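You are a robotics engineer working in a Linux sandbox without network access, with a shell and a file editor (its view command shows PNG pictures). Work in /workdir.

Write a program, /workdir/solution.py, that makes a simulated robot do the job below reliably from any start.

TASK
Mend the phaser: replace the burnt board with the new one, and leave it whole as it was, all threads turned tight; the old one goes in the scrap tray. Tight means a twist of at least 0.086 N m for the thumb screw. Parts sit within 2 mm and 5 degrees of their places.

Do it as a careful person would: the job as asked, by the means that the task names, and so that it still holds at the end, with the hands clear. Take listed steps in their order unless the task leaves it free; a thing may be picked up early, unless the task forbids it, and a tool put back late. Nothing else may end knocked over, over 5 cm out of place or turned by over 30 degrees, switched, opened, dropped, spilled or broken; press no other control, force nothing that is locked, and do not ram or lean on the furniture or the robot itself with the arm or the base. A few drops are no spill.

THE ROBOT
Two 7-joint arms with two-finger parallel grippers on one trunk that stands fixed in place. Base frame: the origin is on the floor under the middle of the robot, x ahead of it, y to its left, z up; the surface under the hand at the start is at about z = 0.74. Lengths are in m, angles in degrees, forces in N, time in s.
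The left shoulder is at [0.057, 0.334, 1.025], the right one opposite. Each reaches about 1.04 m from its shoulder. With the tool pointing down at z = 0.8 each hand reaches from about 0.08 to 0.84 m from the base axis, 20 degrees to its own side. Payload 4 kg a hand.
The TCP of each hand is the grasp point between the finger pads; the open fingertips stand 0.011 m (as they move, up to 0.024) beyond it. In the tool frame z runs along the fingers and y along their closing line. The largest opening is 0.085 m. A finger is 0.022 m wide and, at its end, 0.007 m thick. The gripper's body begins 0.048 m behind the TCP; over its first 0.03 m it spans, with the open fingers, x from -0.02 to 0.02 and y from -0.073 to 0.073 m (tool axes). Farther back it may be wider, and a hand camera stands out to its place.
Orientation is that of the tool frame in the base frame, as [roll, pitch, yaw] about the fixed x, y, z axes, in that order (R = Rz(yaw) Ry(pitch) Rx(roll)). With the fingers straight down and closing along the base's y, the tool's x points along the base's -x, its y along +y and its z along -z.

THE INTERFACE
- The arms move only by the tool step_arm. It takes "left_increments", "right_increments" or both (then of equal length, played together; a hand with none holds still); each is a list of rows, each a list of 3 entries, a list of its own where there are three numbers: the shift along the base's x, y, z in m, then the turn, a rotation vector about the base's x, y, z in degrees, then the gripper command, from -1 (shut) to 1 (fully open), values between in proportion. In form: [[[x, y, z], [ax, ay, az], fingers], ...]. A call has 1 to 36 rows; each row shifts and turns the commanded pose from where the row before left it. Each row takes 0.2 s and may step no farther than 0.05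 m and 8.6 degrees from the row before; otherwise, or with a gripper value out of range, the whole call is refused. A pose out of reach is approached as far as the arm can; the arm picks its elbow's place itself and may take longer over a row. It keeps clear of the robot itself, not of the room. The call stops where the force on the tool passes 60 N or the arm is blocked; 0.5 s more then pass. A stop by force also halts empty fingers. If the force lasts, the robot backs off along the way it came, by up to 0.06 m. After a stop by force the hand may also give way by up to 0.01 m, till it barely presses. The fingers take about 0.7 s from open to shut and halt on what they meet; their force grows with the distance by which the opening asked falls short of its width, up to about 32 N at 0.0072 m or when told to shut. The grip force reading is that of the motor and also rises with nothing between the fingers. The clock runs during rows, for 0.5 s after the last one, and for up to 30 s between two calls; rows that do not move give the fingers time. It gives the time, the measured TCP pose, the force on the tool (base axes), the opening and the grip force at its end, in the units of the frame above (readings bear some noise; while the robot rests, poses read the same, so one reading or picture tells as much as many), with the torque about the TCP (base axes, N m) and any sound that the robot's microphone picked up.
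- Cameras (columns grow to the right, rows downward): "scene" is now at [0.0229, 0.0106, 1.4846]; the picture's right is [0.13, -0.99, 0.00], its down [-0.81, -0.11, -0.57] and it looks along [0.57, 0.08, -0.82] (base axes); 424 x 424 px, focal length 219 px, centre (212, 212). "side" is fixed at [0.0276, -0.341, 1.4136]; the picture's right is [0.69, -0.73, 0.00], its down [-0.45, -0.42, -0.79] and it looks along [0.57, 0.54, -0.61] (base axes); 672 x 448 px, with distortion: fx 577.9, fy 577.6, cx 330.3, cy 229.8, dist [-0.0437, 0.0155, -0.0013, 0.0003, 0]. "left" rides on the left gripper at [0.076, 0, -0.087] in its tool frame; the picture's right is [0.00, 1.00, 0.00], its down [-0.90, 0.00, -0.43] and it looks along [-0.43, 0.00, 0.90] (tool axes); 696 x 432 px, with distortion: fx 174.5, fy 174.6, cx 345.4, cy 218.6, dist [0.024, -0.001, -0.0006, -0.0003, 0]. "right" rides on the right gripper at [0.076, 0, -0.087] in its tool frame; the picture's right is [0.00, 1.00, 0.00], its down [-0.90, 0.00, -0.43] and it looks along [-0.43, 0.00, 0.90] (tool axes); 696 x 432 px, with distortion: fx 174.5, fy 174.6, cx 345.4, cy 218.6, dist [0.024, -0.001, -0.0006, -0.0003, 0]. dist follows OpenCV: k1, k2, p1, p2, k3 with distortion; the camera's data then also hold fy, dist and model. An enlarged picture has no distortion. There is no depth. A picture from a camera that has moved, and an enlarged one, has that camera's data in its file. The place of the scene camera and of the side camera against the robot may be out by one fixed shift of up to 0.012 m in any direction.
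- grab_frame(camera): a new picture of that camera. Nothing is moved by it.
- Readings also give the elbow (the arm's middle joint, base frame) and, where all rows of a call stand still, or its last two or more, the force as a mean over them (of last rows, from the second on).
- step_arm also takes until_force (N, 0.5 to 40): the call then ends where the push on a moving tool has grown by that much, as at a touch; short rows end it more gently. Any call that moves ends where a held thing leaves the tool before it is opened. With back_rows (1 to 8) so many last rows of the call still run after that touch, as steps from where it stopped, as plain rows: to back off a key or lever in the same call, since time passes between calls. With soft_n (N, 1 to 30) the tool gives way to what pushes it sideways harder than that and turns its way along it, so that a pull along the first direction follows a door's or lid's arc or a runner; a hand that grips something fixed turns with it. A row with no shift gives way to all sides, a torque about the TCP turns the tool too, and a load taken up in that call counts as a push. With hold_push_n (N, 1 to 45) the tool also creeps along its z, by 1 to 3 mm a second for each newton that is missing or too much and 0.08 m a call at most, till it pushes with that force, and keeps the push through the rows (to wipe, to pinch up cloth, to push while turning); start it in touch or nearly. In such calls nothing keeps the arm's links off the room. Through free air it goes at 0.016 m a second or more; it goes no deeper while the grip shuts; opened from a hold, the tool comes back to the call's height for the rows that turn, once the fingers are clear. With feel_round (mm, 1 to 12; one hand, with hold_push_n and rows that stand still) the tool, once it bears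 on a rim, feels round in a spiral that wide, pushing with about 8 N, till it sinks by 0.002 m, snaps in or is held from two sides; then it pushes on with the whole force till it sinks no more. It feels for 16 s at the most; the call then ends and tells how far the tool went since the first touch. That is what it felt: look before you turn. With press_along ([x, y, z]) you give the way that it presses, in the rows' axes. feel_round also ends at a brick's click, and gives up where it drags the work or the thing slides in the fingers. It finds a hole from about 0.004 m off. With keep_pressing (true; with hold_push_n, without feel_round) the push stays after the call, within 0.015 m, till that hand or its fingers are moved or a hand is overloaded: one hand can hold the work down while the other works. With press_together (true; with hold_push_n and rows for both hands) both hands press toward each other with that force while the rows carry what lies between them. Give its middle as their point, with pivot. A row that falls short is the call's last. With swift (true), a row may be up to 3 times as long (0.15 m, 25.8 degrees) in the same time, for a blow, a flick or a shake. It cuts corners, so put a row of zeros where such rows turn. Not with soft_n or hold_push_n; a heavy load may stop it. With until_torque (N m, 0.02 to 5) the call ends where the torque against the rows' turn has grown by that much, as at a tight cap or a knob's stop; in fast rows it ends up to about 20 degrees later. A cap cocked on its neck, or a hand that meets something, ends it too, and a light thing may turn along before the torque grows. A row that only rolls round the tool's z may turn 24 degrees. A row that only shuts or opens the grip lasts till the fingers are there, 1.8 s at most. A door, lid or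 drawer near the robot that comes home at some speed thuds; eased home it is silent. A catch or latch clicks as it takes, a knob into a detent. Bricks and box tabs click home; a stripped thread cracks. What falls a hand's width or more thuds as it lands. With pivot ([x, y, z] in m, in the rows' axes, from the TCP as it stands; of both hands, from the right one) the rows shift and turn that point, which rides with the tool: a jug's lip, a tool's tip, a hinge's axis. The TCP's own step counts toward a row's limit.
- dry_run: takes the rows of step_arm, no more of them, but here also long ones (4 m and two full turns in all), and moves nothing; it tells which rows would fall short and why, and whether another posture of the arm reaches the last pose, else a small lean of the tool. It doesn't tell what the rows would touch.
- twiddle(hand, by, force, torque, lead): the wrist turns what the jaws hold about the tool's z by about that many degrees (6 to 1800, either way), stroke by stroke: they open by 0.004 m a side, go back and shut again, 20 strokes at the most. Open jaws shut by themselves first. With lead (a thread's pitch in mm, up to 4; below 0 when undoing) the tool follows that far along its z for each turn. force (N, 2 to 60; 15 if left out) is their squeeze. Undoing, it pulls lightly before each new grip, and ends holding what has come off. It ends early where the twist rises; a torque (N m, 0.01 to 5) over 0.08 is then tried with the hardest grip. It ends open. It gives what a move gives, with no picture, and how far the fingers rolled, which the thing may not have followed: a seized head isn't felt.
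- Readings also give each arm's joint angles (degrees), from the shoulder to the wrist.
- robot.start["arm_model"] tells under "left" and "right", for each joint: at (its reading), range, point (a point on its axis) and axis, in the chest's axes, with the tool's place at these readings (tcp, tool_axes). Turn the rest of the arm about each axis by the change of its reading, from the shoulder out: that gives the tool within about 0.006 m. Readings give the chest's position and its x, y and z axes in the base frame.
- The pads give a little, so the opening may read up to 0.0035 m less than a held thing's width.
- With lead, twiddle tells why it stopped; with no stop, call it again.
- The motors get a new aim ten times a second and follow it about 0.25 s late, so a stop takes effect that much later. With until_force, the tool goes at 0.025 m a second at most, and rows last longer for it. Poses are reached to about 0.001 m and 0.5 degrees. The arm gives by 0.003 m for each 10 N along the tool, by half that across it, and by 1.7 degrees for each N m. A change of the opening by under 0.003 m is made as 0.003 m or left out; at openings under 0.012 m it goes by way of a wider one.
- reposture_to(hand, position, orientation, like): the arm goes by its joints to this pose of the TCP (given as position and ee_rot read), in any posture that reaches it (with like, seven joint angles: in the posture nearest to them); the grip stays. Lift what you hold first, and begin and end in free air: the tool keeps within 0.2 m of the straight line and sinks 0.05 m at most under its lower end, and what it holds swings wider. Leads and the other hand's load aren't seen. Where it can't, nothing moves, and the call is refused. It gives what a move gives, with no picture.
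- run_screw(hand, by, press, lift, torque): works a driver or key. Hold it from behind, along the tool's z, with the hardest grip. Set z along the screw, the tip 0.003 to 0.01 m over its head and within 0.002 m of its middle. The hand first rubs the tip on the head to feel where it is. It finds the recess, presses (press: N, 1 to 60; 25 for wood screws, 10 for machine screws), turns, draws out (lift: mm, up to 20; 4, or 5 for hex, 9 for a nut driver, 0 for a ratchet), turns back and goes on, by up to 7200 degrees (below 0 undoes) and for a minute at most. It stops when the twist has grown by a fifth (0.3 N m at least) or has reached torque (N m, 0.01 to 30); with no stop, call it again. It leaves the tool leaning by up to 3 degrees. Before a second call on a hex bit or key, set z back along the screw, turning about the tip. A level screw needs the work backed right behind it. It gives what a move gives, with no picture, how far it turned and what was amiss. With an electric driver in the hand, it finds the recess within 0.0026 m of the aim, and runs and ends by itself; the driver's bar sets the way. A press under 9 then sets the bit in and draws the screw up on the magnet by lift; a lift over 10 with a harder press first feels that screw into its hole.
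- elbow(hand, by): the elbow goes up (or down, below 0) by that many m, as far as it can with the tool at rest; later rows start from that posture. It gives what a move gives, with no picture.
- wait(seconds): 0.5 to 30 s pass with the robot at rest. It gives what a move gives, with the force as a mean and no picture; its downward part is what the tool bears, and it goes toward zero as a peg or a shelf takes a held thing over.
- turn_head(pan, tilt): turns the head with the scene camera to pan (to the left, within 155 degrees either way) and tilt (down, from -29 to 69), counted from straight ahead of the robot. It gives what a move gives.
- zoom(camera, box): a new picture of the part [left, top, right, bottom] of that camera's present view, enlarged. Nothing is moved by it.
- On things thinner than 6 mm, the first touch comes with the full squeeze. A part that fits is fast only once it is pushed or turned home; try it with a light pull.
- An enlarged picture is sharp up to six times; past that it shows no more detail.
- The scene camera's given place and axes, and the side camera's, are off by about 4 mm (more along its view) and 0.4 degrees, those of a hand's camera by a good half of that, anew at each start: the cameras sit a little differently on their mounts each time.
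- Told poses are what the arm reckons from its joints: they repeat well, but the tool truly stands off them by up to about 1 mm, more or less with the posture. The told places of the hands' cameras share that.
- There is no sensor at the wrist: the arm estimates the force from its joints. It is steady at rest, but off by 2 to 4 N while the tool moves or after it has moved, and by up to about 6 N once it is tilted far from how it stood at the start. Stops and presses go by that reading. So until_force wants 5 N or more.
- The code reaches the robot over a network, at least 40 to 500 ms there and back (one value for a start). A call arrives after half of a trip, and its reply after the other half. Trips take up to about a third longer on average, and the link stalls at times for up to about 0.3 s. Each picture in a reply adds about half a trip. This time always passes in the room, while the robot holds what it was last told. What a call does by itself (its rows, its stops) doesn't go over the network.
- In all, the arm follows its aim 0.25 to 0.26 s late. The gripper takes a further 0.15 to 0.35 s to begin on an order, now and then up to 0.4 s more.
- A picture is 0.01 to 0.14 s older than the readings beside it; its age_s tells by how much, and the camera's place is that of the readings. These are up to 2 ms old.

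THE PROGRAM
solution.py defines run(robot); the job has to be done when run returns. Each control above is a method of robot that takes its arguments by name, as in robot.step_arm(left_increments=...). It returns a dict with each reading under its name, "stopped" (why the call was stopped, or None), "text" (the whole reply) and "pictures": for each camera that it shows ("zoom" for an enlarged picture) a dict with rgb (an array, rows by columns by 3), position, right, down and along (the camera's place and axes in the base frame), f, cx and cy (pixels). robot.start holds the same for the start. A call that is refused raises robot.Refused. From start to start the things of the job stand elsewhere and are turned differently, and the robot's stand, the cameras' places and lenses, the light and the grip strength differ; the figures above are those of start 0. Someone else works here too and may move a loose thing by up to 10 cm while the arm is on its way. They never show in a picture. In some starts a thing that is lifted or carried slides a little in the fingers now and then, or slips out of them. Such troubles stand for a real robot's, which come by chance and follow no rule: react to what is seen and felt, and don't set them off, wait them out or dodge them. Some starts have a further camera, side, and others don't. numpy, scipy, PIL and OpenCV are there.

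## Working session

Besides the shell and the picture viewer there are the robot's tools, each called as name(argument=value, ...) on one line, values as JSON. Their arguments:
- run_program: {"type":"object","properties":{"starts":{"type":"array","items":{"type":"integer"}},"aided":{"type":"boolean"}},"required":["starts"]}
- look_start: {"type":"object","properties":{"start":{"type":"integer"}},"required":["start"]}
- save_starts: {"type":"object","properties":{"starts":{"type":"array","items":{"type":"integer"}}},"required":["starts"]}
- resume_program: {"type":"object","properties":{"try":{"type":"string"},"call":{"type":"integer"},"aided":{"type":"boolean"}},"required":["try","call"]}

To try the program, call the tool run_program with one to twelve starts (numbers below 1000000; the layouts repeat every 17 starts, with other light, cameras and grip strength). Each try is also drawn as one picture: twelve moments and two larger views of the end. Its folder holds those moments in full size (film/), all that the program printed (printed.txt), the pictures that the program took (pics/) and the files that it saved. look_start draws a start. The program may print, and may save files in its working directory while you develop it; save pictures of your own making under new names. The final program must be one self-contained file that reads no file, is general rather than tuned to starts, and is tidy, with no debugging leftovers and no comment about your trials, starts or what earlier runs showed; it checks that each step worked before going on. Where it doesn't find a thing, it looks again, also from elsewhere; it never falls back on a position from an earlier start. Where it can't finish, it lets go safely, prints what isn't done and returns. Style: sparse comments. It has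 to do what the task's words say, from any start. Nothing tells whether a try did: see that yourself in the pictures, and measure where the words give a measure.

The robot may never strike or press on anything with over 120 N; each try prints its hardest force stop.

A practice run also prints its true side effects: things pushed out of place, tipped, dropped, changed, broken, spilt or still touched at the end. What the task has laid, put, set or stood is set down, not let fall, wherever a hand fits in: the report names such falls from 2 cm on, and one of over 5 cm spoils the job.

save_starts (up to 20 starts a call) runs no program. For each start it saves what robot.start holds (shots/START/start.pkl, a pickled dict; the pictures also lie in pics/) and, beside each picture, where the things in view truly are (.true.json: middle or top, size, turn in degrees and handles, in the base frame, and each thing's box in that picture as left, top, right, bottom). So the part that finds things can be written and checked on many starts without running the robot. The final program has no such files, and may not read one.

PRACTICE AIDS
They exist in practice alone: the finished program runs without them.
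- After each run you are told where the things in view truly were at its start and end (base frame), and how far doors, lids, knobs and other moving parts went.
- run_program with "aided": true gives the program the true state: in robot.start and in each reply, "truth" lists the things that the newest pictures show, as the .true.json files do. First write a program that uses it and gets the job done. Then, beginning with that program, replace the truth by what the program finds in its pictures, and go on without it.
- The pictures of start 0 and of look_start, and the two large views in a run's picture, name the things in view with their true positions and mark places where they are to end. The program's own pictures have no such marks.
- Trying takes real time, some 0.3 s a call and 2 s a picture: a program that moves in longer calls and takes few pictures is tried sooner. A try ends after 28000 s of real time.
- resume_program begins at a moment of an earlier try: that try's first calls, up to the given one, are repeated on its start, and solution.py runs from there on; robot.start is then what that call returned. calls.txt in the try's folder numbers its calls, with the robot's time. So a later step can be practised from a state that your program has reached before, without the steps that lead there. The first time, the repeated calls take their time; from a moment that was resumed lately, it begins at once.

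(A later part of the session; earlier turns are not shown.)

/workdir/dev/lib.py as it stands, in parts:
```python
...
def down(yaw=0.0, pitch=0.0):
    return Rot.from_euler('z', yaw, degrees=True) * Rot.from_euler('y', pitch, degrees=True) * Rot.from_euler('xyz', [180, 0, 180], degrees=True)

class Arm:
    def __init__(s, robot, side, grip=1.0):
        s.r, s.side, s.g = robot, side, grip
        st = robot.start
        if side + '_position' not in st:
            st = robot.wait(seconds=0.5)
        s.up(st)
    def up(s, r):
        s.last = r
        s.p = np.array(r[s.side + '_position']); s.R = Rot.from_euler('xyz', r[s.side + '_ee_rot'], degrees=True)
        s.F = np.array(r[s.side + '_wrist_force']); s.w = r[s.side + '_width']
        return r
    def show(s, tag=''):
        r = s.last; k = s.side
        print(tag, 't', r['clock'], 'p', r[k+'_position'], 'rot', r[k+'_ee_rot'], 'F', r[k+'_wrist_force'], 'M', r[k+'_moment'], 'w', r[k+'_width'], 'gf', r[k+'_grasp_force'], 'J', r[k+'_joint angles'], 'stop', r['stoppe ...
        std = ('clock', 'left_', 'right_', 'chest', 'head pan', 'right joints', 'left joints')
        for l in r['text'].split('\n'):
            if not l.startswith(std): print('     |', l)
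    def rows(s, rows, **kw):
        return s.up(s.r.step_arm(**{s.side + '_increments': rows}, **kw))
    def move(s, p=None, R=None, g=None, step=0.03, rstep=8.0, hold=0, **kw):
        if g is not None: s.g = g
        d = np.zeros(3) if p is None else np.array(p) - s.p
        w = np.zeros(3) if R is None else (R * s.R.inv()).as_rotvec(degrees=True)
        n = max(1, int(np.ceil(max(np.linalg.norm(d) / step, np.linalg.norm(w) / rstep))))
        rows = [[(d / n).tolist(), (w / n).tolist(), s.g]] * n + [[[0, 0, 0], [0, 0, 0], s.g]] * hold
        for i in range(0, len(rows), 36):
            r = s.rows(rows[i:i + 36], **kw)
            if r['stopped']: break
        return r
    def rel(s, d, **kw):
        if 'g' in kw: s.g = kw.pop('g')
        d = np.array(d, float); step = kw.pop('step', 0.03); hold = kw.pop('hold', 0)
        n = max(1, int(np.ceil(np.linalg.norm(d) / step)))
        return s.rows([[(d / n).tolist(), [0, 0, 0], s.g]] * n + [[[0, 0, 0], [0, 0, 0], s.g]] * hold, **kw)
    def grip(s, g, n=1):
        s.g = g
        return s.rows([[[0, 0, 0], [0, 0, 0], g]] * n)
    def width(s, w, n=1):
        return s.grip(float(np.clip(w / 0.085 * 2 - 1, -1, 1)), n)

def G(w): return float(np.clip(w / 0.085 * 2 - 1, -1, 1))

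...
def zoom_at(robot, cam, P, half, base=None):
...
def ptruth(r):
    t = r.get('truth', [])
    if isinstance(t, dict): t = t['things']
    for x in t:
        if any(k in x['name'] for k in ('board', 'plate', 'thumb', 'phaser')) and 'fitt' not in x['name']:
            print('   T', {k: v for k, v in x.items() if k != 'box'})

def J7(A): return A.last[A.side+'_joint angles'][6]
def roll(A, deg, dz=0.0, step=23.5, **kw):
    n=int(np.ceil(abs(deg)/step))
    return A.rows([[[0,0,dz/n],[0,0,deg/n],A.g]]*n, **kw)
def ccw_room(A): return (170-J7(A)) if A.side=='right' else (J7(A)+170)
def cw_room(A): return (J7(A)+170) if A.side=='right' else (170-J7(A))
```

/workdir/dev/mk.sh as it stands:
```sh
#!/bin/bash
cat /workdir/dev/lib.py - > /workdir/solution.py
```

```bash
cd /workdir; d=$(ls -d runs/* | tail -1); echo $d; sed -e "s/'size': \[[^]]*\], //g; s/, 'box': \[[^]]*\]//g; s/'name': //g; s/'centre': //g; s/'foot_top_z': //g" $d/printed.txt
```

```text
runs/008_start0
 t 1.4 p [0.4199, 0.3494, 1.0501] rot [-179.9, 0.2, -180.0] F [1.7, -2.1, -1.6] M [0.23, 0.12, -0.08] w 0.0853 gf 0.0 J [-60.1, 29.3, -86.2, 95.9, 29.5, 82.8, 150.4] stop None
 t 3.4 p [0.5506, -0.0124, 0.8879] rot [-179.8, 0.2, 179.9] F [-0.6, -0.4, -2.5] M [0.08, -0.14, -0.06] w 0.0277 gf 0.1 J [17.7, 48.9, -32.1, 68.1, 25.6, 69.7, 130.4] stop None
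back t 8.7 p [0.5501, -0.0122, 0.8882] rot [180.0, 0.0, -120.5] F [-0.7, -0.4, -3.6] M [0.02, -0.17, -0.01] w 0.0277 gf 0.1 J [63.5, 61.9, 76.0, 70.6, -59.0, 87.4, -117.6] stop None
 t 10.1 p [0.5503, -0.0132, 0.837] rot [180.0, 0.0, -120.3] F [-1.8, 0.4, -0.9] M [-0.19, -0.4, -0.02] w 0.0277 gf 0.0 J [63.4, 65.2, 73.0, 74.0, -61.2, 82.0, -115.5] stop None
shut t 11.3 p [0.5498, -0.0129, 0.8371] rot [180.0, 0.0, -120.3] F [-2.8, 0.8, -0.9] M [-0.07, -0.38, 0.01] w 0.0169 gf 31.9 J [63.5, 65.2, 73.0, 74.1, -61.2, 82.0, -115.5] stop None
turn 286 t 15.9 p [0.5489, -0.0122, 0.8376] rot [179.8, 0.1, 165.5] F [-2.7, 2.6, -0.9] M [0.16, 0.06, -0.03] w 0.0169 gf 31.8 J [6.0, 64.4, -65.1, 71.5, 57.1, 76.9, 97.6] stop None
[{'thumb screw', [0.551, 0.092, 0.814], 'yaw': -90.0, 'tilt': 0, [0.802, 0.825]}, {'thumb screw', [0.551, -0.013, 0.814], 'yaw': -164.0, 'tilt': 0, [0.803, 0.826]}] [{'phaser pedal', [0.551, 0.04, 0.784], 'yaw': -90.0, 'tilt': 0, [0.759, 0.808]}]
back t 21.6 p [0.5505, -0.012, 0.8377] rot [-179.7, 0.0, -102.4] F [0.5, -1.3, -1.8] M [0.26, 0.04, 0.07] w 0.0284 gf 0.0 J [61.9, 61.3, 65.4, 74.1, -54.8, 77.0, -100.7] stop None
shut t 22.9 p [0.5503, -0.0133, 0.8373] rot [-179.9, 0.0, -102.3] F [-0.3, -1.2, -2.0] M [0.2, 0.02, 0.09] w 0.0169 gf 31.6 J [61.7, 61.3, 65.2, 74.1, -54.7, 77.0, -100.4] stop None
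turn 270 t 27.3 p [0.5494, -0.0121, 0.8374] rot [179.9, 0.0, 168.2] F [-2.0, 1.4, -2.5] M [0.06, 0.15, -0.13] w 0.0169 gf 31.7 J [7.9, 61.1, -57.7, 71.3, 50.6, 73.2, 103.6] stop None
[{'thumb screw', [0.551, 0.092, 0.814], 'yaw': -90.0, 'tilt': 0, [0.802, 0.825]}, {'thumb screw', [0.551, -0.013, 0.815], 'yaw': 106.0, 'tilt': 0, [0.803, 0.826]}] [{'phaser pedal', [0.551, 0.04, 0.784], 'yaw': -90.0, 'tilt': 0, [0.759, 0.808]}]
back t 33.2 p [0.5503, -0.0133, 0.8376] rot [-179.9, -0.1, -105.7] F [-1.6, -2.7, -2.7] M [0.35, -0.21, -0.04] w 0.0284 gf 0.1 J [62.7, 63.2, 69.2, 74.1, -57.9, 79.5, -102.3] stop None
shut t 34.7 p [0.5502, -0.0127, 0.8381] rot [-179.9, 0.0, -105.6] F [-0.7, -1.3, -2.1] M [0.22, -0.19, -0.07] w 0.0169 gf 31.8 J [62.7, 63.1, 69.1, 74.1, -57.9, 79.4, -102.3] stop None
turn 272 t 39.2 p [0.5499, -0.0122, 0.8383] rot [180.0, -0.2, 167.1] F [-1.5, 2.0, -2.8] M [0.04, 0.02, 0.07] w 0.0169 gf 31.2 J [8.1, 61.1, -57.4, 70.8, 50.1, 73.5, 103.0] stop None
[{'thumb screw', [0.55, 0.092, 0.814], 'yaw': -90.0, 'tilt': 0, [0.802, 0.825]}, {'thumb screw', [0.551, -0.013, 0.815], 'yaw': 19.0, 'tilt': 1, [0.804, 0.827]}] [{'phaser pedal', [0.55, 0.04, 0.784], 'yaw': -90.0, 'tilt': 0, [0.759, 0.808]}]
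back t 44.8 p [0.5502, -0.0125, 0.8376] rot [180.0, 0.0, -105.9] F [-1.3, -0.4, -3.9] M [0.02, -0.18, 0.02] w 0.0284 gf 0.0 J [62.6, 63.2, 69.2, 73.9, -58.1, 79.7, -102.6] stop None
shut t 46.0 p [0.5503, -0.0128, 0.8373] rot [179.9, 0.0, -105.8] F [-1.1, 0.6, -3.8] M [-0.17, -0.12, -0.02] w 0.0169 gf 31.2 J [62.5, 63.2, 69.0, 73.9, -58.0, 79.6, -102.5] stop None
turn 272 t 50.7 p [0.5498, -0.0122, 0.8378] rot [-180.0, -0.1, 167.1] F [-2.2, 1.7, -0.6] M [0.13, -0.26, 0.01] w 0.0169 gf 31.5 J [8.0, 61.1, -57.5, 70.9, 50.3, 73.3, 102.9] stop None
[{'thumb screw', [0.55, 0.092, 0.814], 'yaw': -90.0, 'tilt': 0, [0.802, 0.825]}, {'thumb screw', [0.551, -0.013, 0.816], 'yaw': -68.0, 'tilt': 0, [0.804, 0.827]}] [{'phaser pedal', [0.55, 0.04, 0.784], 'yaw': -90.0, 'tilt': 0, [0.759, 0.809]}]
back t 56.3 p [0.5502, -0.0127, 0.838] rot [179.9, 0.0, -106.1] F [-1.3, 0.0, -1.1] M [0.0, -0.24, 0.06] w 0.0284 gf 0.0 J [62.6, 63.1, 69.1, 74.0, -58.0, 79.7, -102.8] stop None
shut t 57.5 p [0.55, -0.0129, 0.8375] rot [179.9, 0.0, -106.0] F [-0.9, 0.1, -1.0] M [-0.05, -0.25, 0.11] w 0.0169 gf 31.5 J [62.5, 63.1, 69.0, 74.0, -57.9, 79.6, -102.7] stop None
turn 273 t 62.1 p [0.5497, -0.0122, 0.8379] rot [179.8, 0.0, 166.8] F [-2.6, 3.6, -2.8] M [-0.23, 0.02, 0.0] w 0.0169 gf 32.0 J [7.9, 61.1, -57.7, 71.2, 50.5, 73.1, 102.3] stop None
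[{'thumb screw', [0.551, 0.092, 0.814], 'yaw': -90.0, 'tilt': 0, [0.802, 0.825]}, {'thumb screw', [0.551, -0.013, 0.816], 'yaw': -154.0, 'tilt': 0, [0.805, 0.828]}] [{'phaser pedal', [0.551, 0.04, 0.784], 'yaw': -90.0, 'tilt': 0, [0.759, 0.808]}]
back t 68.1 p [0.5498, -0.0127, 0.8372] rot [-179.9, 0.0, -105.8] F [-1.4, -2.7, -0.5] M [0.21, -0.25, -0.04] w 0.0281 gf 0.0 J [62.7, 63.0, 68.8, 74.2, -57.7, 79.2, -102.6] stop None
shut t 69.3 p [0.5501, -0.013, 0.837] rot [-179.9, 0.0, -105.8] F [-0.8, -2.4, -0.8] M [0.22, -0.3, -0.06] w 0.0166 gf 32.0 J [62.6, 63.0, 68.7, 74.2, -57.6, 79.1, -102.6] stop None
turn 273 t 73.8 p [0.5496, -0.0122, 0.8374] rot [179.8, 0.0, 167.1] F [-4.3, 1.3, -0.7] M [0.21, -0.29, 0.05] w 0.0166 gf 31.7 J [7.9, 61.1, -57.6, 71.3, 50.5, 73.0, 102.6] stop None
[{'thumb screw', [0.551, 0.092, 0.814], 'yaw': -90.0, 'tilt': 0, [0.802, 0.825]}, {'thumb screw', [0.551, -0.013, 0.817], 'yaw': 119.0, 'tilt': 0, [0.805, 0.828]}] [{'phaser pedal', [0.551, 0.04, 0.784], 'yaw': -90.0, 'tilt': 0, [0.759, 0.808]}]
pull t 75.3 p [0.5497, -0.0122, 0.8374] rot [179.8, -0.1, 167.5] F [-2.6, 2.5, -1.2] M [0.08, -0.24, -0.04] w 0.0166 gf 31.6 J [7.8, 61.1, -57.7, 71.2, 50.4, 73.0, 103.1] stop stopped in row 3 (right hand): the force on the tool changed by as much as was asked; the commanded pose now lies on the row's line, as far along as the tool got
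     | stopped in row 3 (right hand): the force on the tool changed by as much as was asked; the commanded pose now lies on the row's line, as far along as the tool got
   T {'back plate', [0.551, 0.04, 0.813], 'yaw': -90.0, 'tilt': 0, [0.805, 0.821]}
   T {'new board', [0.582, 0.253, 0.752], 'yaw': 123.0, 'tilt': 0, [0.74, 0.764]}
   T {'thumb screw', [0.551, 0.092, 0.814], 'yaw': -90.0, 'tilt': 0, [0.802, 0.825]}
   T {'thumb screw', [0.551, -0.013, 0.817], 'yaw': 120.0, 'tilt': 0, [0.805, 0.828]}
   T {'phaser pedal', [0.551, 0.04, 0.784], 'yaw': -90.0, 'tilt': 0, [0.759, 0.808]}
```

```bash
cd /workdir; dev/mk.sh <<'E'
def run(robot):
    L=Arm(robot,'left'); R=Arm(robot,'right')
    def sh(t): print(t,R.last['clock'],R.last['right_position'],R.last['right_ee_rot'],R.last['right_wrist_force'],R.last['right_moment'])
    R.move([0.5,-0.15,0.92],down(0)); sh('a')
    for i in range(2):
        R.rows([[[0,0,0.00004],[0,0,0],1]]*36); sh('tiny z 1.44')
    for i in range(2):
        R.rows([[[0,0,0.00014],[0,0,0],1]]*20); sh('z 2.8')
    for s in (-1,1):
        R.rows([[[0,0,0.0004],[0,0,20*s],1]]*5); sh('roll z 2')
    for i in range(8):
        R.rows([[[0.0003,0,0],[0,0,0],1]]); sh('x .3')
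    for i in range(8):
        R.rows([[[-0.0003,0,0],[0,0,0],1]]); sh('x -.3')
    for i in range(3):
        R.rows([[[0,0,0],[0,0,0],1]]*3); sh('still')
    for A,pts in ((R,[(0.716,0.142),(0.663,0.225),(0.582,0.253),(0.65,0.143),(0.7,0.105),(0.762,-0.293),(0.75,0.25),(0.3,0.1),(0.25,0.0)]),(L,[(0.7,-0.11),(0.7,-0.162),(0.655,-0.302),(0.762,-0.293),(0.3,-0.1),(0.25,0.0),(0.8,0.15)])):
        for p in pts:
          for z in (0.78,0.92):
            d=np.array([*p,z])-A.p
            r=robot.dry_run(**{A.side+'_increments':[[d.tolist(),[0,0,0],1]]})
            print(A.side,p,z,r['text'][:330].replace('\n',' | '))
    print(r)
E
```

```text
(no output)
```

run_program(starts=[0])

```text
start 0: the program ran to its end; ended at 50 s after 58 calls; force stops 0; side effects: none; picture: runs/009_start0/film.png
truly, at the start (base frame, m): back plate middle [0.55, 0.04, 0.813], turned -90.0 degrees; new board middle [0.582, 0.253, 0.752], turned 123.0 degrees; thumb screw middle [0.55, 0.093, 0.813], turned -90.0 degrees; thumb screw middle [0.55, -0.012, 0.813], turned -90.0 degrees; scrap top [0.612, -0.143, 0.744], turned -90.0 degrees; screw block middle [0.505, -0.13, 0.749], turned -90.0 degrees; pole piece middle [0.532, -0.246, 0.759], turned -90.0 degrees; pole piece middle [0.568, -0.246, 0.759], turned -90.0 degrees; pole piece middle [0.532, -0.278, 0.759], turned -90.0 degrees; scrap tray middle [0.612, -0.143, 0.751], turned -90.0 degrees; pole piece middle [0.568, -0.278, 0.759], turned -90.0 degrees; pole piece middle [0.532, -0.31, 0.759], turned -90.0 degrees; phaser pedal middle [0.55, 0.04, 0.783], turned -90.0 degrees; pole piece middle [0.568, -0.31, 0.759], turned -90.0 degrees; pole block middle [0.55, -0.294, 0.748], turned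 -90.0 degrees; pole piece middle [0.532, -0.342, 0.759], turned -90.0 degrees
truly, at the end (base frame, m): back plate middle [0.55, 0.04, 0.813], turned -90.0 degrees; new board middle [0.582, 0.253, 0.752], turned 123.0 degrees; thumb screw middle [0.55, 0.093, 0.813], turned -90.0 degrees; thumb screw middle [0.55, -0.012, 0.813], turned -90.0 degrees; scrap top [0.612, -0.143, 0.744], turned -90.0 degrees; screw block middle [0.505, -0.13, 0.749], turned -90.0 degrees; pole piece middle [0.532, -0.246, 0.759], turned -90.0 degrees; pole piece middle [0.568, -0.246, 0.759], turned -90.0 degrees; pole piece middle [0.532, -0.278, 0.759], turned -90.0 degrees; scrap tray middle [0.612, -0.143, 0.751], turned -90.0 degrees; pole piece middle [0.568, -0.278, 0.759], turned -90.0 degrees; pole piece middle [0.532, -0.31, 0.759], turned -90.0 degrees; pole block middle [0.55, -0.294, 0.748], turned -90.0 degrees; phaser pedal middle [0.55, 0.04, 0.783], turned -90.0 degrees; pole piece middle [0.568, -0.31, 0.759], turned -90.0 degrees; pole piece middle [0.532, -0.342, 0.759], turned -90.0 degrees
 end (1 is at the shoulder); short by 0.099 m and 0.0 degrees; no clear posture reaches the last pose from here; it does with the tool turned by [-21.0, -21.0, 0.0] degrees about the base axes)
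left (0.7, -0.162) 0.92 left hand would fall short: row 1 (row 1: joint 4 at its end (1 is at the shoulder); short by 0.124 m and 0.0 degrees; no clear posture reaches the last pose from here; it does with the tool turned by [-21.0, -21.0, 0.0] degrees about the base axes)
left (0.655, -0.302) 0.78 left hand would fall short: row 1 (row 1: joint 4 at its end (1 is at the shoulder); short by 0.176 m and 0.0 degrees; no clear posture reaches the last pose from here)
left (0.655, -0.302) 0.92 left hand would fall short: row 1 (row 1: the arm would meet the other arm; short by 0.25 m and 0.0 degrees; no clear posture reaches the last pose from here)
left (0.762, -0.293) 0.78 left hand would fall short: row 1 (row 1: joint 4 at its end (1 is at the shoulder); short by 0.259 m and 0.0 degrees; no clear posture reaches the last pose from here)
left (0.762, -0.293) 0.92 left hand would fall short: row 1 (row 1: joint 4 at its end (1 is at the shoulder); short by 0.275 m and 0.0 degrees; no clear posture reaches the last pose from here)
left (0.3, -0.1) 0.78 every row is in reach
left (0.3, -0.1) 0.92 every row is in reach
left (0.25, 0.0) 0.78 every row is in reach
left (0.25, 0.0) 0.92 every row is in reach
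left (0.8, 0.15) 0.78 left hand would fall short: row 1 (row 1: joint 4 at its end (1 is at the shoulder); short by 0.037 m and 0.0 degrees; no clear posture reaches the last pose from here; it does with the tool turned by [0.0, -15.0, 0.0] degrees about the base axes)
left (0.8, 0.15) 0.92 left hand would fall short: row 1 (row 1: joint 4 at its end (1 is at the shoulder); short by 0.064 m and 0.0 degrees; no clear posture reaches the last pose from here; it does with the tool turned by [0.0, -30.0, 0.0] degrees about the base axes)
{'stopped': None, 'text': 'left hand would fall short: row 1 (row 1: joint 4 at its end (1 is at the shoulder); short by 0.064 m and 0.0 degrees; no clear posture reaches the last pose from here; it does with the tool turned by [0.0, -30.0, 0.0] degrees about the base axes)', 'left hand would fall short': 'row 1 (row 1: joint 4 at its end (1 is at the shoulder); short by 0.064 m and 0.0 degrees; no clear posture reaches the last pose from here; it does with the tool turned by [0.0, -30.0, 0.0] degrees about the base axes)', 'pictures': {}}
```

```bash
cd /workdir; cat > dev/pr.sh <<'E'
#!/bin/bash
cd /workdir
if [ -z "$1" ]; then d=$(ls -d runs/* | tail -1); else d=$(ls -d runs/$1*); fi
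echo $d; sed -e "s/'size': \[[^]]*\], //g; s/, 'box': \[[^]]*\]//g; s/'name': //g; s/'centre': //g; s/'foot_top_z': //g" $d/printed.txt
E
chmod +x dev/pr.sh; dev/pr.sh
```

```text
runs/009_start0
a 1.6 [0.4998, -0.1503, 0.9198] [-180.0, 0.0, -179.9] [-0.6, 0.0, -1.7] [-0.02, -0.09, 0.11]
tiny z 1.44 9.4 [0.5, -0.1504, 0.9202] [-180.0, 0.0, -179.9] [-0.5, -0.1, -1.8] [-0.03, -0.09, 0.12]
tiny z 1.44 17.2 [0.5, -0.1504, 0.9202] [-180.0, 0.0, -179.9] [-0.5, -0.1, -1.6] [-0.02, -0.06, 0.11]
z 2.8 21.8 [0.5002, -0.1506, 0.9222] [-180.0, 0.0, -179.9] [-1.5, -0.5, -2.3] [0.03, -0.05, -0.02]
z 2.8 26.4 [0.5001, -0.1506, 0.924] [-180.0, 0.0, -179.9] [-0.6, -0.8, -2.5] [0.08, 0.06, -0.16]
roll z 2 28.2 [0.4996, -0.1506, 0.926] [-179.9, 0.1, 79.6] [-0.9, 0.6, -1.3] [-0.13, -0.17, -0.06]
roll z 2 30.1 [0.5003, -0.1501, 0.9279] [180.0, 0.0, -179.8] [-1.4, -0.4, -2.7] [0.0, -0.25, -0.07]
x .3 30.9 [0.5001, -0.15, 0.9278] [-180.0, 0.0, 179.9] [-1.3, -0.4, -2.7] [-0.03, -0.25, -0.06]
x .3 31.7 [0.5001, -0.15, 0.9278] [-180.0, 0.0, 179.9] [-1.3, -0.3, -2.7] [-0.03, -0.24, -0.04]
x .3 32.5 [0.501, -0.1497, 0.9276] [-180.0, 0.0, 179.9] [-1.6, -0.2, -2.1] [-0.12, -0.23, -0.03]
x .3 33.3 [0.501, -0.1497, 0.9277] [-180.0, 0.0, 179.9] [-1.6, -0.2, -2.1] [-0.11, -0.23, -0.01]
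x .3 34.1 [0.501, -0.1497, 0.9278] [-180.0, 0.0, 179.9] [-1.6, -0.3, -2.1] [-0.1, -0.21, -0.03]
x .3 34.9 [0.501, -0.1497, 0.9277] [-180.0, 0.0, 179.9] [-1.6, -0.3, -2.0] [-0.1, -0.23, -0.03]
x .3 35.8 [0.5024, -0.1507, 0.9278] [-180.0, 0.0, 179.9] [-0.8, -0.3, -1.4] [-0.14, -0.05, -0.03]
x .3 36.6 [0.5023, -0.1506, 0.9278] [-180.0, 0.0, 179.9] [-0.9, -0.4, -1.4] [-0.16, -0.06, -0.02]
x -.3 37.4 [0.5023, -0.1506, 0.9279] [-180.0, 0.0, 179.9] [-0.9, -0.3, -1.3] [-0.15, -0.07, -0.02]
x -.3 38.2 [0.5023, -0.1506, 0.9278] [-180.0, 0.0, 179.9] [-0.8, -0.4, -1.4] [-0.13, -0.06, -0.04]
x -.3 39.0 [0.501, -0.1497, 0.9277] [-180.0, 0.0, 179.9] [-0.9, -0.5, -2.4] [-0.05, -0.04, -0.01]
x -.3 39.8 [0.5011, -0.1499, 0.9276] [-180.0, 0.0, 179.9] [-0.9, -0.4, -2.4] [-0.04, -0.05, -0.01]
x -.3 40.6 [0.5011, -0.1499, 0.9276] [-180.0, 0.0, 179.9] [-0.9, -0.4, -2.4] [-0.05, -0.04, -0.02]
x -.3 41.4 [0.5011, -0.1499, 0.9276] [-180.0, 0.0, 179.9] [-0.9, -0.5, -2.4] [-0.05, -0.05, -0.03]
x -.3 42.2 [0.5002, -0.15, 0.9278] [-180.0, 0.0, 179.9] [-0.8, -0.4, -2.6] [0.03, -0.02, 0.05]
x -.3 43.0 [0.5002, -0.15, 0.9277] [-180.0, 0.0, 179.9] [-0.7, -0.4, -2.5] [0.04, 0.0, 0.05]
still 44.3 [0.5002, -0.15, 0.9277] [-180.0, 0.0, 179.9] [-0.9, -0.5, -2.6] [0.04, -0.02, 0.06]
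still 45.5 [0.5002, -0.15, 0.9277] [-180.0, 0.0, 179.9] [-0.8, -0.3, -2.7] [0.03, -0.01, 0.04]
still 46.7 [0.5002, -0.15, 0.9277] [-180.0, 0.0, 179.9] [-0.8, -0.4, -2.6] [0.04, -0.01, 0.04]
right (0.716, 0.142) 0.78 right hand would fall short: row 1 (row 1: joint 4 at its end (1 is at the shoulder); short by 0.087 m and 0.0 degrees; no clear posture reaches the last pose from here; it does with the tool turned by [21.0, -21.0, 0.0] degrees about the base axes)
right (0.716, 0.142) 0.92 right hand would fall short: row 1 (row 1: joint 4 at its end (1 is at the shoulder); short by 0.107 m and 0.0 degrees; no clear posture reaches the last pose from here; it does with the tool turned by [21.0, -21.0, 0.0] degrees about the base axes)
right (0.663, 0.225) 0.78 right hand would fall short: row 1 (row 1: joint 4 at its end (1 is at the shoulder); short by 0.105 m and 0.0 degrees; no clear posture reaches the last pose from here; it does with the tool turned by [21.0, -21.0, 0.0] degrees about the base axes)
right (0.663, 0.225) 0.92 right hand would fall short: row 1 (row 1: joint 4 at its end (1 is at the shoulder); short by 0.125 m and 0.0 degrees; no clear posture reaches the last pose from here; it does with the tool turned by [21.0, -21.0, 0.0] degrees about the base axes)
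right (0.582, 0.253) 0.78 right hand would fall short: row 1 (row 1: joint 4 at its end (1 is at the shoulder); short by 0.062 m and 0.0 degrees; no clear posture reaches the last pose from here; it does with the tool turned by [30.0, 0.0, 0.0] degrees about the base axes)
right (0.582, 0.253) 0.92 right hand would fall short: row 1 (row 1: joint 4 at its end (1 is at the shoulder); short by 0.088 m and 0.0 degrees; no clear posture reaches the last pose from here)
right (0.65, 0.143) 0.78 right hand would fall short: row 1 (row 1: joint 4 at its end (1 is at the shoulder); short by 0.028 m and 0.0 degrees; no clear posture reaches the last pose from here; it does with the tool turned by [11.0, -11.0, 0.0] degrees about the base axes)
right (0.65, 0.143) 0.92 right hand would fall short: row 1 (row 1: joint 4 at its end (1 is at the shoulder); short by 0.054 m and 0.0 degrees; no clear posture reaches the last pose from here; it does with the tool turned by [21.0, -21.0, 0.0] degrees about the base axes)
right (0.7, 0.105) 0.78 right hand would fall short: row 1 (row 1: joint 4 at its end (1 is at the shoulder); short by 0.046 m and 0.0 degrees; no clear posture reaches the last pose from here; it does with the tool turned by [21.0, -21.0, 0.0] degrees about the base axes)
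right (0.7, 0.105) 0.92 right hand would fall short: row 1 (row 1: joint 4 at its end (1 is at the shoulder); short by 0.07 m and 0.0 degrees; no clear posture reaches the last pose from here; it does with the tool turned by [21.0, -21.0, 0.0] degrees about the base axes)
right (0.762, -0.293) 0.78 every row is in reach
right (0.762, -0.293) 0.92 every row is in reach
right (0.75, 0.25) 0.78 right hand would fall short: row 1 (row 1: joint 4 at its end (1 is at the shoulder); short by 0.195 m and 0.0 degrees; no clear posture reaches the last pose from here)
right (0.75, 0.25) 0.92 right hand would fall short: row 1 (row 1: joint 4 at its end (1 is at the shoulder); short by 0.208 m and 0.0 degrees; no clear posture reaches the last pose from here)
right (0.3, 0.1) 0.78 every row is in reach
right (0.3, 0.1) 0.92 every row is in reach
right (0.25, 0.0) 0.78 every row is in reach
right (0.25, 0.0) 0.92 every row is in reach
left (0.7, -0.11) 0.78 left hand would fall short: row 1 (row 1: joint 4 at its end (1 is at the shoulder); short by 0.059 m and 0.0 degrees; no clear posture reaches the last pose from here; it does with the tool turned by [-21.0, -21.0, 0.0] degrees about the base axes)
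left (0.7, -0.11) 0.92 left hand would fall short: row 1 (row 1: joint 4 at its end (1 is at the shoulder); short by 0.087 m and 0.0 degrees; no clear posture reaches the last pose from here; it does with the tool turned by [-21.0, -21.0, 0.0] degrees about the base axes)
left (0.7, -0.162) 0.78 left hand would fall short: row 1 (row 1: joint 4 at its end (1 is at the shoulder); short by 0.099 m and 0.0 degrees; no clear posture reaches the last pose from here; it does with the tool turned by [-21.0, -21.0, 0.0] degrees about the base axes)
left (0.7, -0.162) 0.92 left hand would fall short: row 1 (row 1: joint 4 at its end (1 is at the shoulder); short by 0.124 m and 0.0 degrees; no clear posture reaches the last pose from here; it does with the tool turned by [-21.0, -21.0, 0.0] degrees about the base axes)
left (0.655, -0.302) 0.78 left hand would fall short: row 1 (row 1: joint 4 at its end (1 is at the shoulder); short by 0.176 m and 0.0 degrees; no clear posture reaches the last pose from here)
left (0.655, -0.302) 0.92 left hand would fall short: row 1 (row 1: the arm would meet the other arm; short by 0.25 m and 0.0 degrees; no clear posture reaches the last pose from here)
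left (0.762, -0.293) 0.78 left hand would fall short: row 1 (row 1: joint 4 at its end (1 is at the shoulder); short by 0.259 m and 0.0 degrees; no clear posture reaches the last pose from here)
left (0.762, -0.293) 0.92 left hand would fall short: row 1 (row 1: joint 4 at its end (1 is at the shoulder); short by 0.275 m and 0.0 degrees; no clear posture reaches the last pose from here)
left (0.3, -0.1) 0.78 every row is in reach
left (0.3, -0.1) 0.92 every row is in reach
left (0.25, 0.0) 0.78 every row is in reach
left (0.25, 0.0) 0.92 every row is in reach
left (0.8, 0.15) 0.78 left hand would fall short: row 1 (row 1: joint 4 at its end (1 is at the shoulder); short by 0.037 m and 0.0 degrees; no clear posture reaches the last pose from here; it does with the tool turned by [0.0, -15.0, 0.0] degrees about the base axes)
left (0.8, 0.15) 0.92 left hand would fall short: row 1 (row 1: joint 4 at its end (1 is at the shoulder); short by 0.064 m and 0.0 degrees; no clear posture reaches the last pose from here; it does with the tool turned by [0.0, -30.0, 0.0] degrees about the base axes)
{'stopped': None, 'text': 'left hand would fall short: row 1 (row 1: joint 4 at its end (1 is at the shoulder); short by 0.064 m and 0.0 degrees; no clear posture reaches the last pose from here; it does with the tool turned by [0.0, -30.0, 0.0] degrees about the base axes)', 'left hand would fall short': 'row 1 (row 1: joint 4 at its end (1 is at the shoulder); short by 0.064 m and 0.0 degrees; no clear posture reaches the last pose from here; it does with the tool turned by [0.0, -30.0, 0.0] degrees about the base axes)', 'pictures': {}}
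```

```bash
cd /workdir; python3 - <<'E'
import re
s=open('dev/lib.py').read()
a=s.index('class Arm'); b=s.index('def G(w)')
new='''class Arm:
    def __init__(s, robot, side, grip=1.0):
        s.r, s.side, s.g = robot, side, grip
        st = robot.start
        if side + '_position' not in st:
            st = robot.wait(seconds=0.5)
        s.up(st); s.sync()
    def sync(s):
        s.c, s.cR = s.p.copy(), s.R
    def up(s, r):
        s.last = r
        s.p = np.array(r[s.side + '_position']); s.R = Rot.from_euler('xyz', r[s.side + '_ee_rot'], degrees=True)
        s.F = np.array(r[s.side + '_wrist_force']); s.w = r[s.side + '_width']
        return r
    def show(s, tag=''):
        r = s.last; k = s.side
        print(tag, 't', r['clock'], 'p', r[k+'_position'], 'rot', r[k+'_ee_rot'], 'F', r[k+'_wrist_force'], 'M', r[k+'_moment'], 'w', r[k+'_width'], 'gf', r[k+'_grasp_force'], 'J', [round(x) for x in r[k+'_joint angles']])
        std = ('clock', 'left_', 'right_', 'chest', 'head pan', 'right joints', 'left joints')
        for l in r['text'].split('\\n'):
            if not l.startswith(std): print('     |', l[:260])
    def rows(s, rows, **kw):
        r = s.up(s.r.step_arm(**{s.side + '_increments': rows}, **kw))
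        for d, w, g in rows:
            s.c = s.c + d; s.cR = Rot.from_rotvec(w, degrees=True) * s.cR
        if r['stopped'] or 'hold_push_n' in kw or 'soft_n' in kw:
            s.c[2] = s.p[2]
            if np.linalg.norm(s.c - s.p) > 0.0015: s.c = s.p.copy()
            if (s.cR * s.R.inv()).magnitude() > 0.02: s.cR = s.R
        return r
    def mk(s, d, w, n):
        D = np.diff(np.round(np.outer(np.arange(n + 1) / n, d), 4), axis=0).round(4)
        W = np.diff(np.round(np.outer(np.arange(n + 1) / n, w), 1), axis=0).round(1)
        return [[D[i].tolist(), W[i].tolist(), s.g] for i in range(n)]
    def move(s, p=None, R=None, g=None, step=0.03, rstep=8.0, hold=0, **kw):
        if g is not None: s.g = g
        d = np.zeros(3) if p is None else np.array(p) - s.c
        w = np.zeros(3) if R is None else (R * s.cR.inv()).as_rotvec(degrees=True)
        n = max(1, int(np.ceil(max(np.linalg.norm(d) / step, np.linalg.norm(w) / rstep))))
        rows = s.mk(d, w, n) + [[[0, 0, 0], [0, 0, 0], s.g]] * hold
        for i in range(0, len(rows), 36):
            r = s.rows(rows[i:i + 36], **kw)
            if r['stopped']: break
        return r
    def rel(s, d, **kw):
        return s.move(s.c + d, **kw)
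    def grip(s, g, n=1):
        s.g = g
        return s.rows([[[0, 0, 0], [0, 0, 0], g]] * n)
    def width(s, w, n=1):
        return s.grip(G(w), n)
    def tw(s, **kw):
        r = s.up(s.r.twiddle(hand=s.side, **kw)); s.sync()
        s.g = -1 if s.w < 0.02 else G(s.w)
        return r

'''
s=s[:a]+new+s[b:]
s=s[:s.index('def J7')]+'''
def J7(A): return A.last[A.side+'_joint angles'][6]
def roll(A, deg, dz=0.0, step=23.5, **kw):
    n=int(np.ceil(abs(deg)/step))
    return A.rows(A.mk([0,0,dz],[0,0,deg],n), **kw)
def unscrew(A,S,n=8,stroke=290):
    A.move(S+[0,0,0.03],down(0),g=G(0.028))
    roll(A,-stroke+20)
    A.move(S,step=0.015)
    for i in range(n):
        A.grip(-1)
        roll(A,stroke,dz=stroke/360*0.0007)
        if i==n-1: break
        A.width(0.026); roll(A,-stroke)
    A.show('undone')
'''
open('dev/lib.py','w').write(s)
E
dev/mk.sh <<'E'
def run(robot):
    L=Arm(robot,'left'); R=Arm(robot,'right')
    L.move([0.42,0.35,1.05],down(0,0))
    for y,hy in ((-0.0125,-0.152),(0.0925,-0.108)):
        unscrew(R,np.array([0.55,y,0.837]))
        ptruth(robot.grab_frame(camera='right'))
        R.rel([0,0,0.015],step=0.003); R.show('pull')
        ptruth(robot.grab_frame(camera='right'))
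        R.move([0.55,y,0.88]); R.move([0.505,hy,0.88],down(0))
        R.move([0.505,hy,0.80]); R.show()
        R.rel([0,0,-0.025],step=0.002,until_force=6); R.show('park')
        r=zoom_at(robot,'right',[0.505,hy,0.765],0.02); ptruth(r)
        R.width(0.03); R.rel([0,0,0.09])
    R.move([0.55,0.04,0.88],down(0),g=G(0.06))
    r=zoom_at(robot,'right',[0.55,0.04,0.811],0.045); ptruth(r)
    R.move([0.55,0.04,0.836],step=0.015); R.grip(-1); R.show('pad')
    r=zoom_at(robot,'right',[0.55,0.04,0.811],0.045)
    R.rel([0,0,0.03],step=0.005); R.show('lift')
    r=zoom_at(robot,'side',[0.55,0.04,0.811],0.07); ptruth(r)
    R.move([0.40,-0.1,0.866]); R.move([0.40,-0.1,0.785]); R.rel([0,0,-0.02],step=0.002,until_force=6); R.show('down')
    R.width(0.06); R.move([0.40,-0.1,0.9]); 
    r=zoom_at(robot,'right',[0.40,-0.1,0.745],0.05); ptruth(r)
    R.move([0.60,0.04,0.88],g=1)
    r=zoom_at(robot,'right',[0.55,0.04,0.80],0.045); ptruth(r)
E
```

```text
(no output)
```

run_program(starts=[0], aided=true)

```text
start 0: the program ran to its end; ended at 246 s after 109 calls; force stops 0; side effects: none; picture: runs/010_start0/film.png
truly, at the start (base frame, m): back plate middle [0.55, 0.04, 0.813], turned -90.0 degrees; new board middle [0.582, 0.253, 0.752], turned 123.0 degrees; thumb screw middle [0.55, 0.093, 0.813], turned -90.0 degrees; thumb screw middle [0.55, -0.012, 0.813], turned -90.0 degrees; scrap top [0.612, -0.143, 0.744], turned -90.0 degrees; screw block middle [0.505, -0.13, 0.749], turned -90.0 degrees; pole piece middle [0.532, -0.246, 0.759], turned -90.0 degrees; pole piece middle [0.568, -0.246, 0.759], turned -90.0 degrees; pole piece middle [0.532, -0.278, 0.759], turned -90.0 degrees; scrap tray middle [0.612, -0.143, 0.751],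 turned -90.0 degrees; pole piece middle [0.568, -0.278, 0.759], turned -90.0 degrees; pole piece middle [0.532, -0.31, 0.759], turned -90.0 degrees; phaser pedal middle [0.55, 0.04, 0.783], turned -90.0 degrees; pole piece middle [0.568, -0.31, 0.759], turned -90.0 degrees; pole block middle [0.55, -0.294, 0.748], turned -90.0 degrees; pole piece middle [0.532, -0.342, 0.759], turned -90.0 degrees
truly, at the end (base frame, m): back plate middle [0.4, -0.1, 0.748], turned -90.0 degrees; new board middle [0.582, 0.253, 0.752], turned 123.0 degrees; thumb screw middle [0.506, -0.109, 0.759], turned 49.0 degrees; thumb screw middle [0.506, -0.153, 0.759], turned 46.0 degrees; burnt board middle [0.551, 0.054, 0.792], turned -90.0 degrees; scrap top [0.612, -0.143, 0.744], turned -90.0 degrees; phaser pedal middle [0.551, 0.04, 0.783], turned -90.0 degrees; scrap tray middle [0.612, -0.143, 0.751], turned -90.0 degrees; screw block middle [0.505, -0.13, 0.749], turned -90.0 degrees; leaflet middle [0.88, 0.106, 0.873], turned -100.0 degrees; pole piece middle [0.568, -0.246, 0.759], turned -90.0 degrees; pole piece middle [0.532, -0.246, 0.759], turned -90.0 degrees; bone top nut middle [0.515, 0.451, 0.753], turned 0.0 degrees; pole piece middle [0.568, -0.278, 0.759], turned -90.0 degrees; bush nut middle [0.495, 0.499, 0.752], turned -39.0 degrees; pole piece middle [0.532, -0.278, 0.759], turned -90.0 degrees
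centre': [0.506, -0.153, 0.759], 'size': [0.017, 0.017, 0.023], 'yaw': 46.0, 'tilt': 0, 'foot_top_z': [0.748, 0.771]}
   T {'name': 'burnt board', 'centre': [0.551, 0.054, 0.792], 'size': [0.058, 0.044, 0.024], 'yaw': -90.0, 'tilt': 0, 'foot_top_z': [0.78, 0.804]}
   T {'name': 'phaser pedal', 'centre': [0.551, 0.04, 0.783], 'size': [0.118, 0.058, 0.049], 'yaw': -90.0, 'tilt': 0, 'foot_top_z': [0.759, 0.808]}
down t 240.2 p [0.4001, -0.1001, 0.7703] rot [-180.0, -0.1, 180.0] F [-2.4, -1.9, -0.7] M [0.31, -0.35, 0.21] w 0.0439 gf 31.5 J [1, 52, -52, 112, 57, 47, 94]
     | stopped in row 11 (right hand): the force on the tool changed by as much as was asked; the commanded pose now lies on the row's line, as far along as the tool got
   T {'name': 'back plate', 'centre': [0.4, -0.1, 0.748], 'size': [0.118, 0.058, 0.016], 'yaw': -90.0, 'tilt': 0, 'foot_top_z': [0.74, 0.755]}
   T {'name': 'new board', 'centre': [0.582, 0.253, 0.752], 'size': [0.058, 0.044, 0.024], 'yaw': 123.0, 'tilt': 0, 'foot_top_z': [0.74, 0.764]}
   T {'name': 'thumb screw', 'centre': [0.506, -0.109, 0.759], 'size': [0.017, 0.017, 0.023], 'yaw': 49.0, 'tilt': 0, 'foot_top_z': [0.748, 0.771]}
   T {'name': 'thumb screw', 'centre': [0.506, -0.153, 0.759], 'size': [0.017, 0.017, 0.023], 'yaw': 46.0, 'tilt': 0, 'foot_top_z': [0.748, 0.771]}
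   T {'name': 'burnt board', 'centre': [0.551, 0.054, 0.792], 'size': [0.058, 0.044, 0.024], 'yaw': -90.0, 'tilt': 0, 'foot_top_z': [0.78, 0.804]}
   T {'name': 'phaser pedal', 'centre': [0.551, 0.04, 0.783], 'size': [0.118, 0.058, 0.049], 'yaw': -90.0, 'tilt': 0, 'foot_top_z': [0.759, 0.808]}
   T {'name': 'back plate', 'centre': [0.4, -0.1, 0.748], 'size': [0.118, 0.058, 0.016], 'yaw': -90.0, 'tilt': 0, 'foot_top_z': [0.74, 0.755]}
   T {'name': 'new board', 'centre': [0.582, 0.253, 0.752], 'size': [0.058, 0.044, 0.024], 'yaw': 123.0, 'tilt': 0, 'foot_top_z': [0.74, 0.764]}
   T {'name': 'thumb screw', 'centre': [0.506, -0.109, 0.759], 'size': [0.017, 0.017, 0.023], 'yaw': 49.0, 'tilt': 0, 'foot_top_z': [0.748, 0.771]}
   T {'name': 'thumb screw', 'centre': [0.506, -0.153, 0.759], 'size': [0.017, 0.017, 0.023], 'yaw': 46.0, 'tilt': 0, 'foot_top_z': [0.748, 0.771]}
   T {'name': 'burnt board', 'centre': [0.551, 0.054, 0.792], 'size': [0.058, 0.044, 0.024], 'yaw': -90.0, 'tilt': 0, 'foot_top_z': [0.78, 0.804]}
   T {'name': 'phaser pedal', 'centre': [0.551, 0.04, 0.783], 'size': [0.118, 0.058, 0.049], 'yaw': -90.0, 'tilt': 0, 'foot_top_z': [0.759, 0.808]}
```

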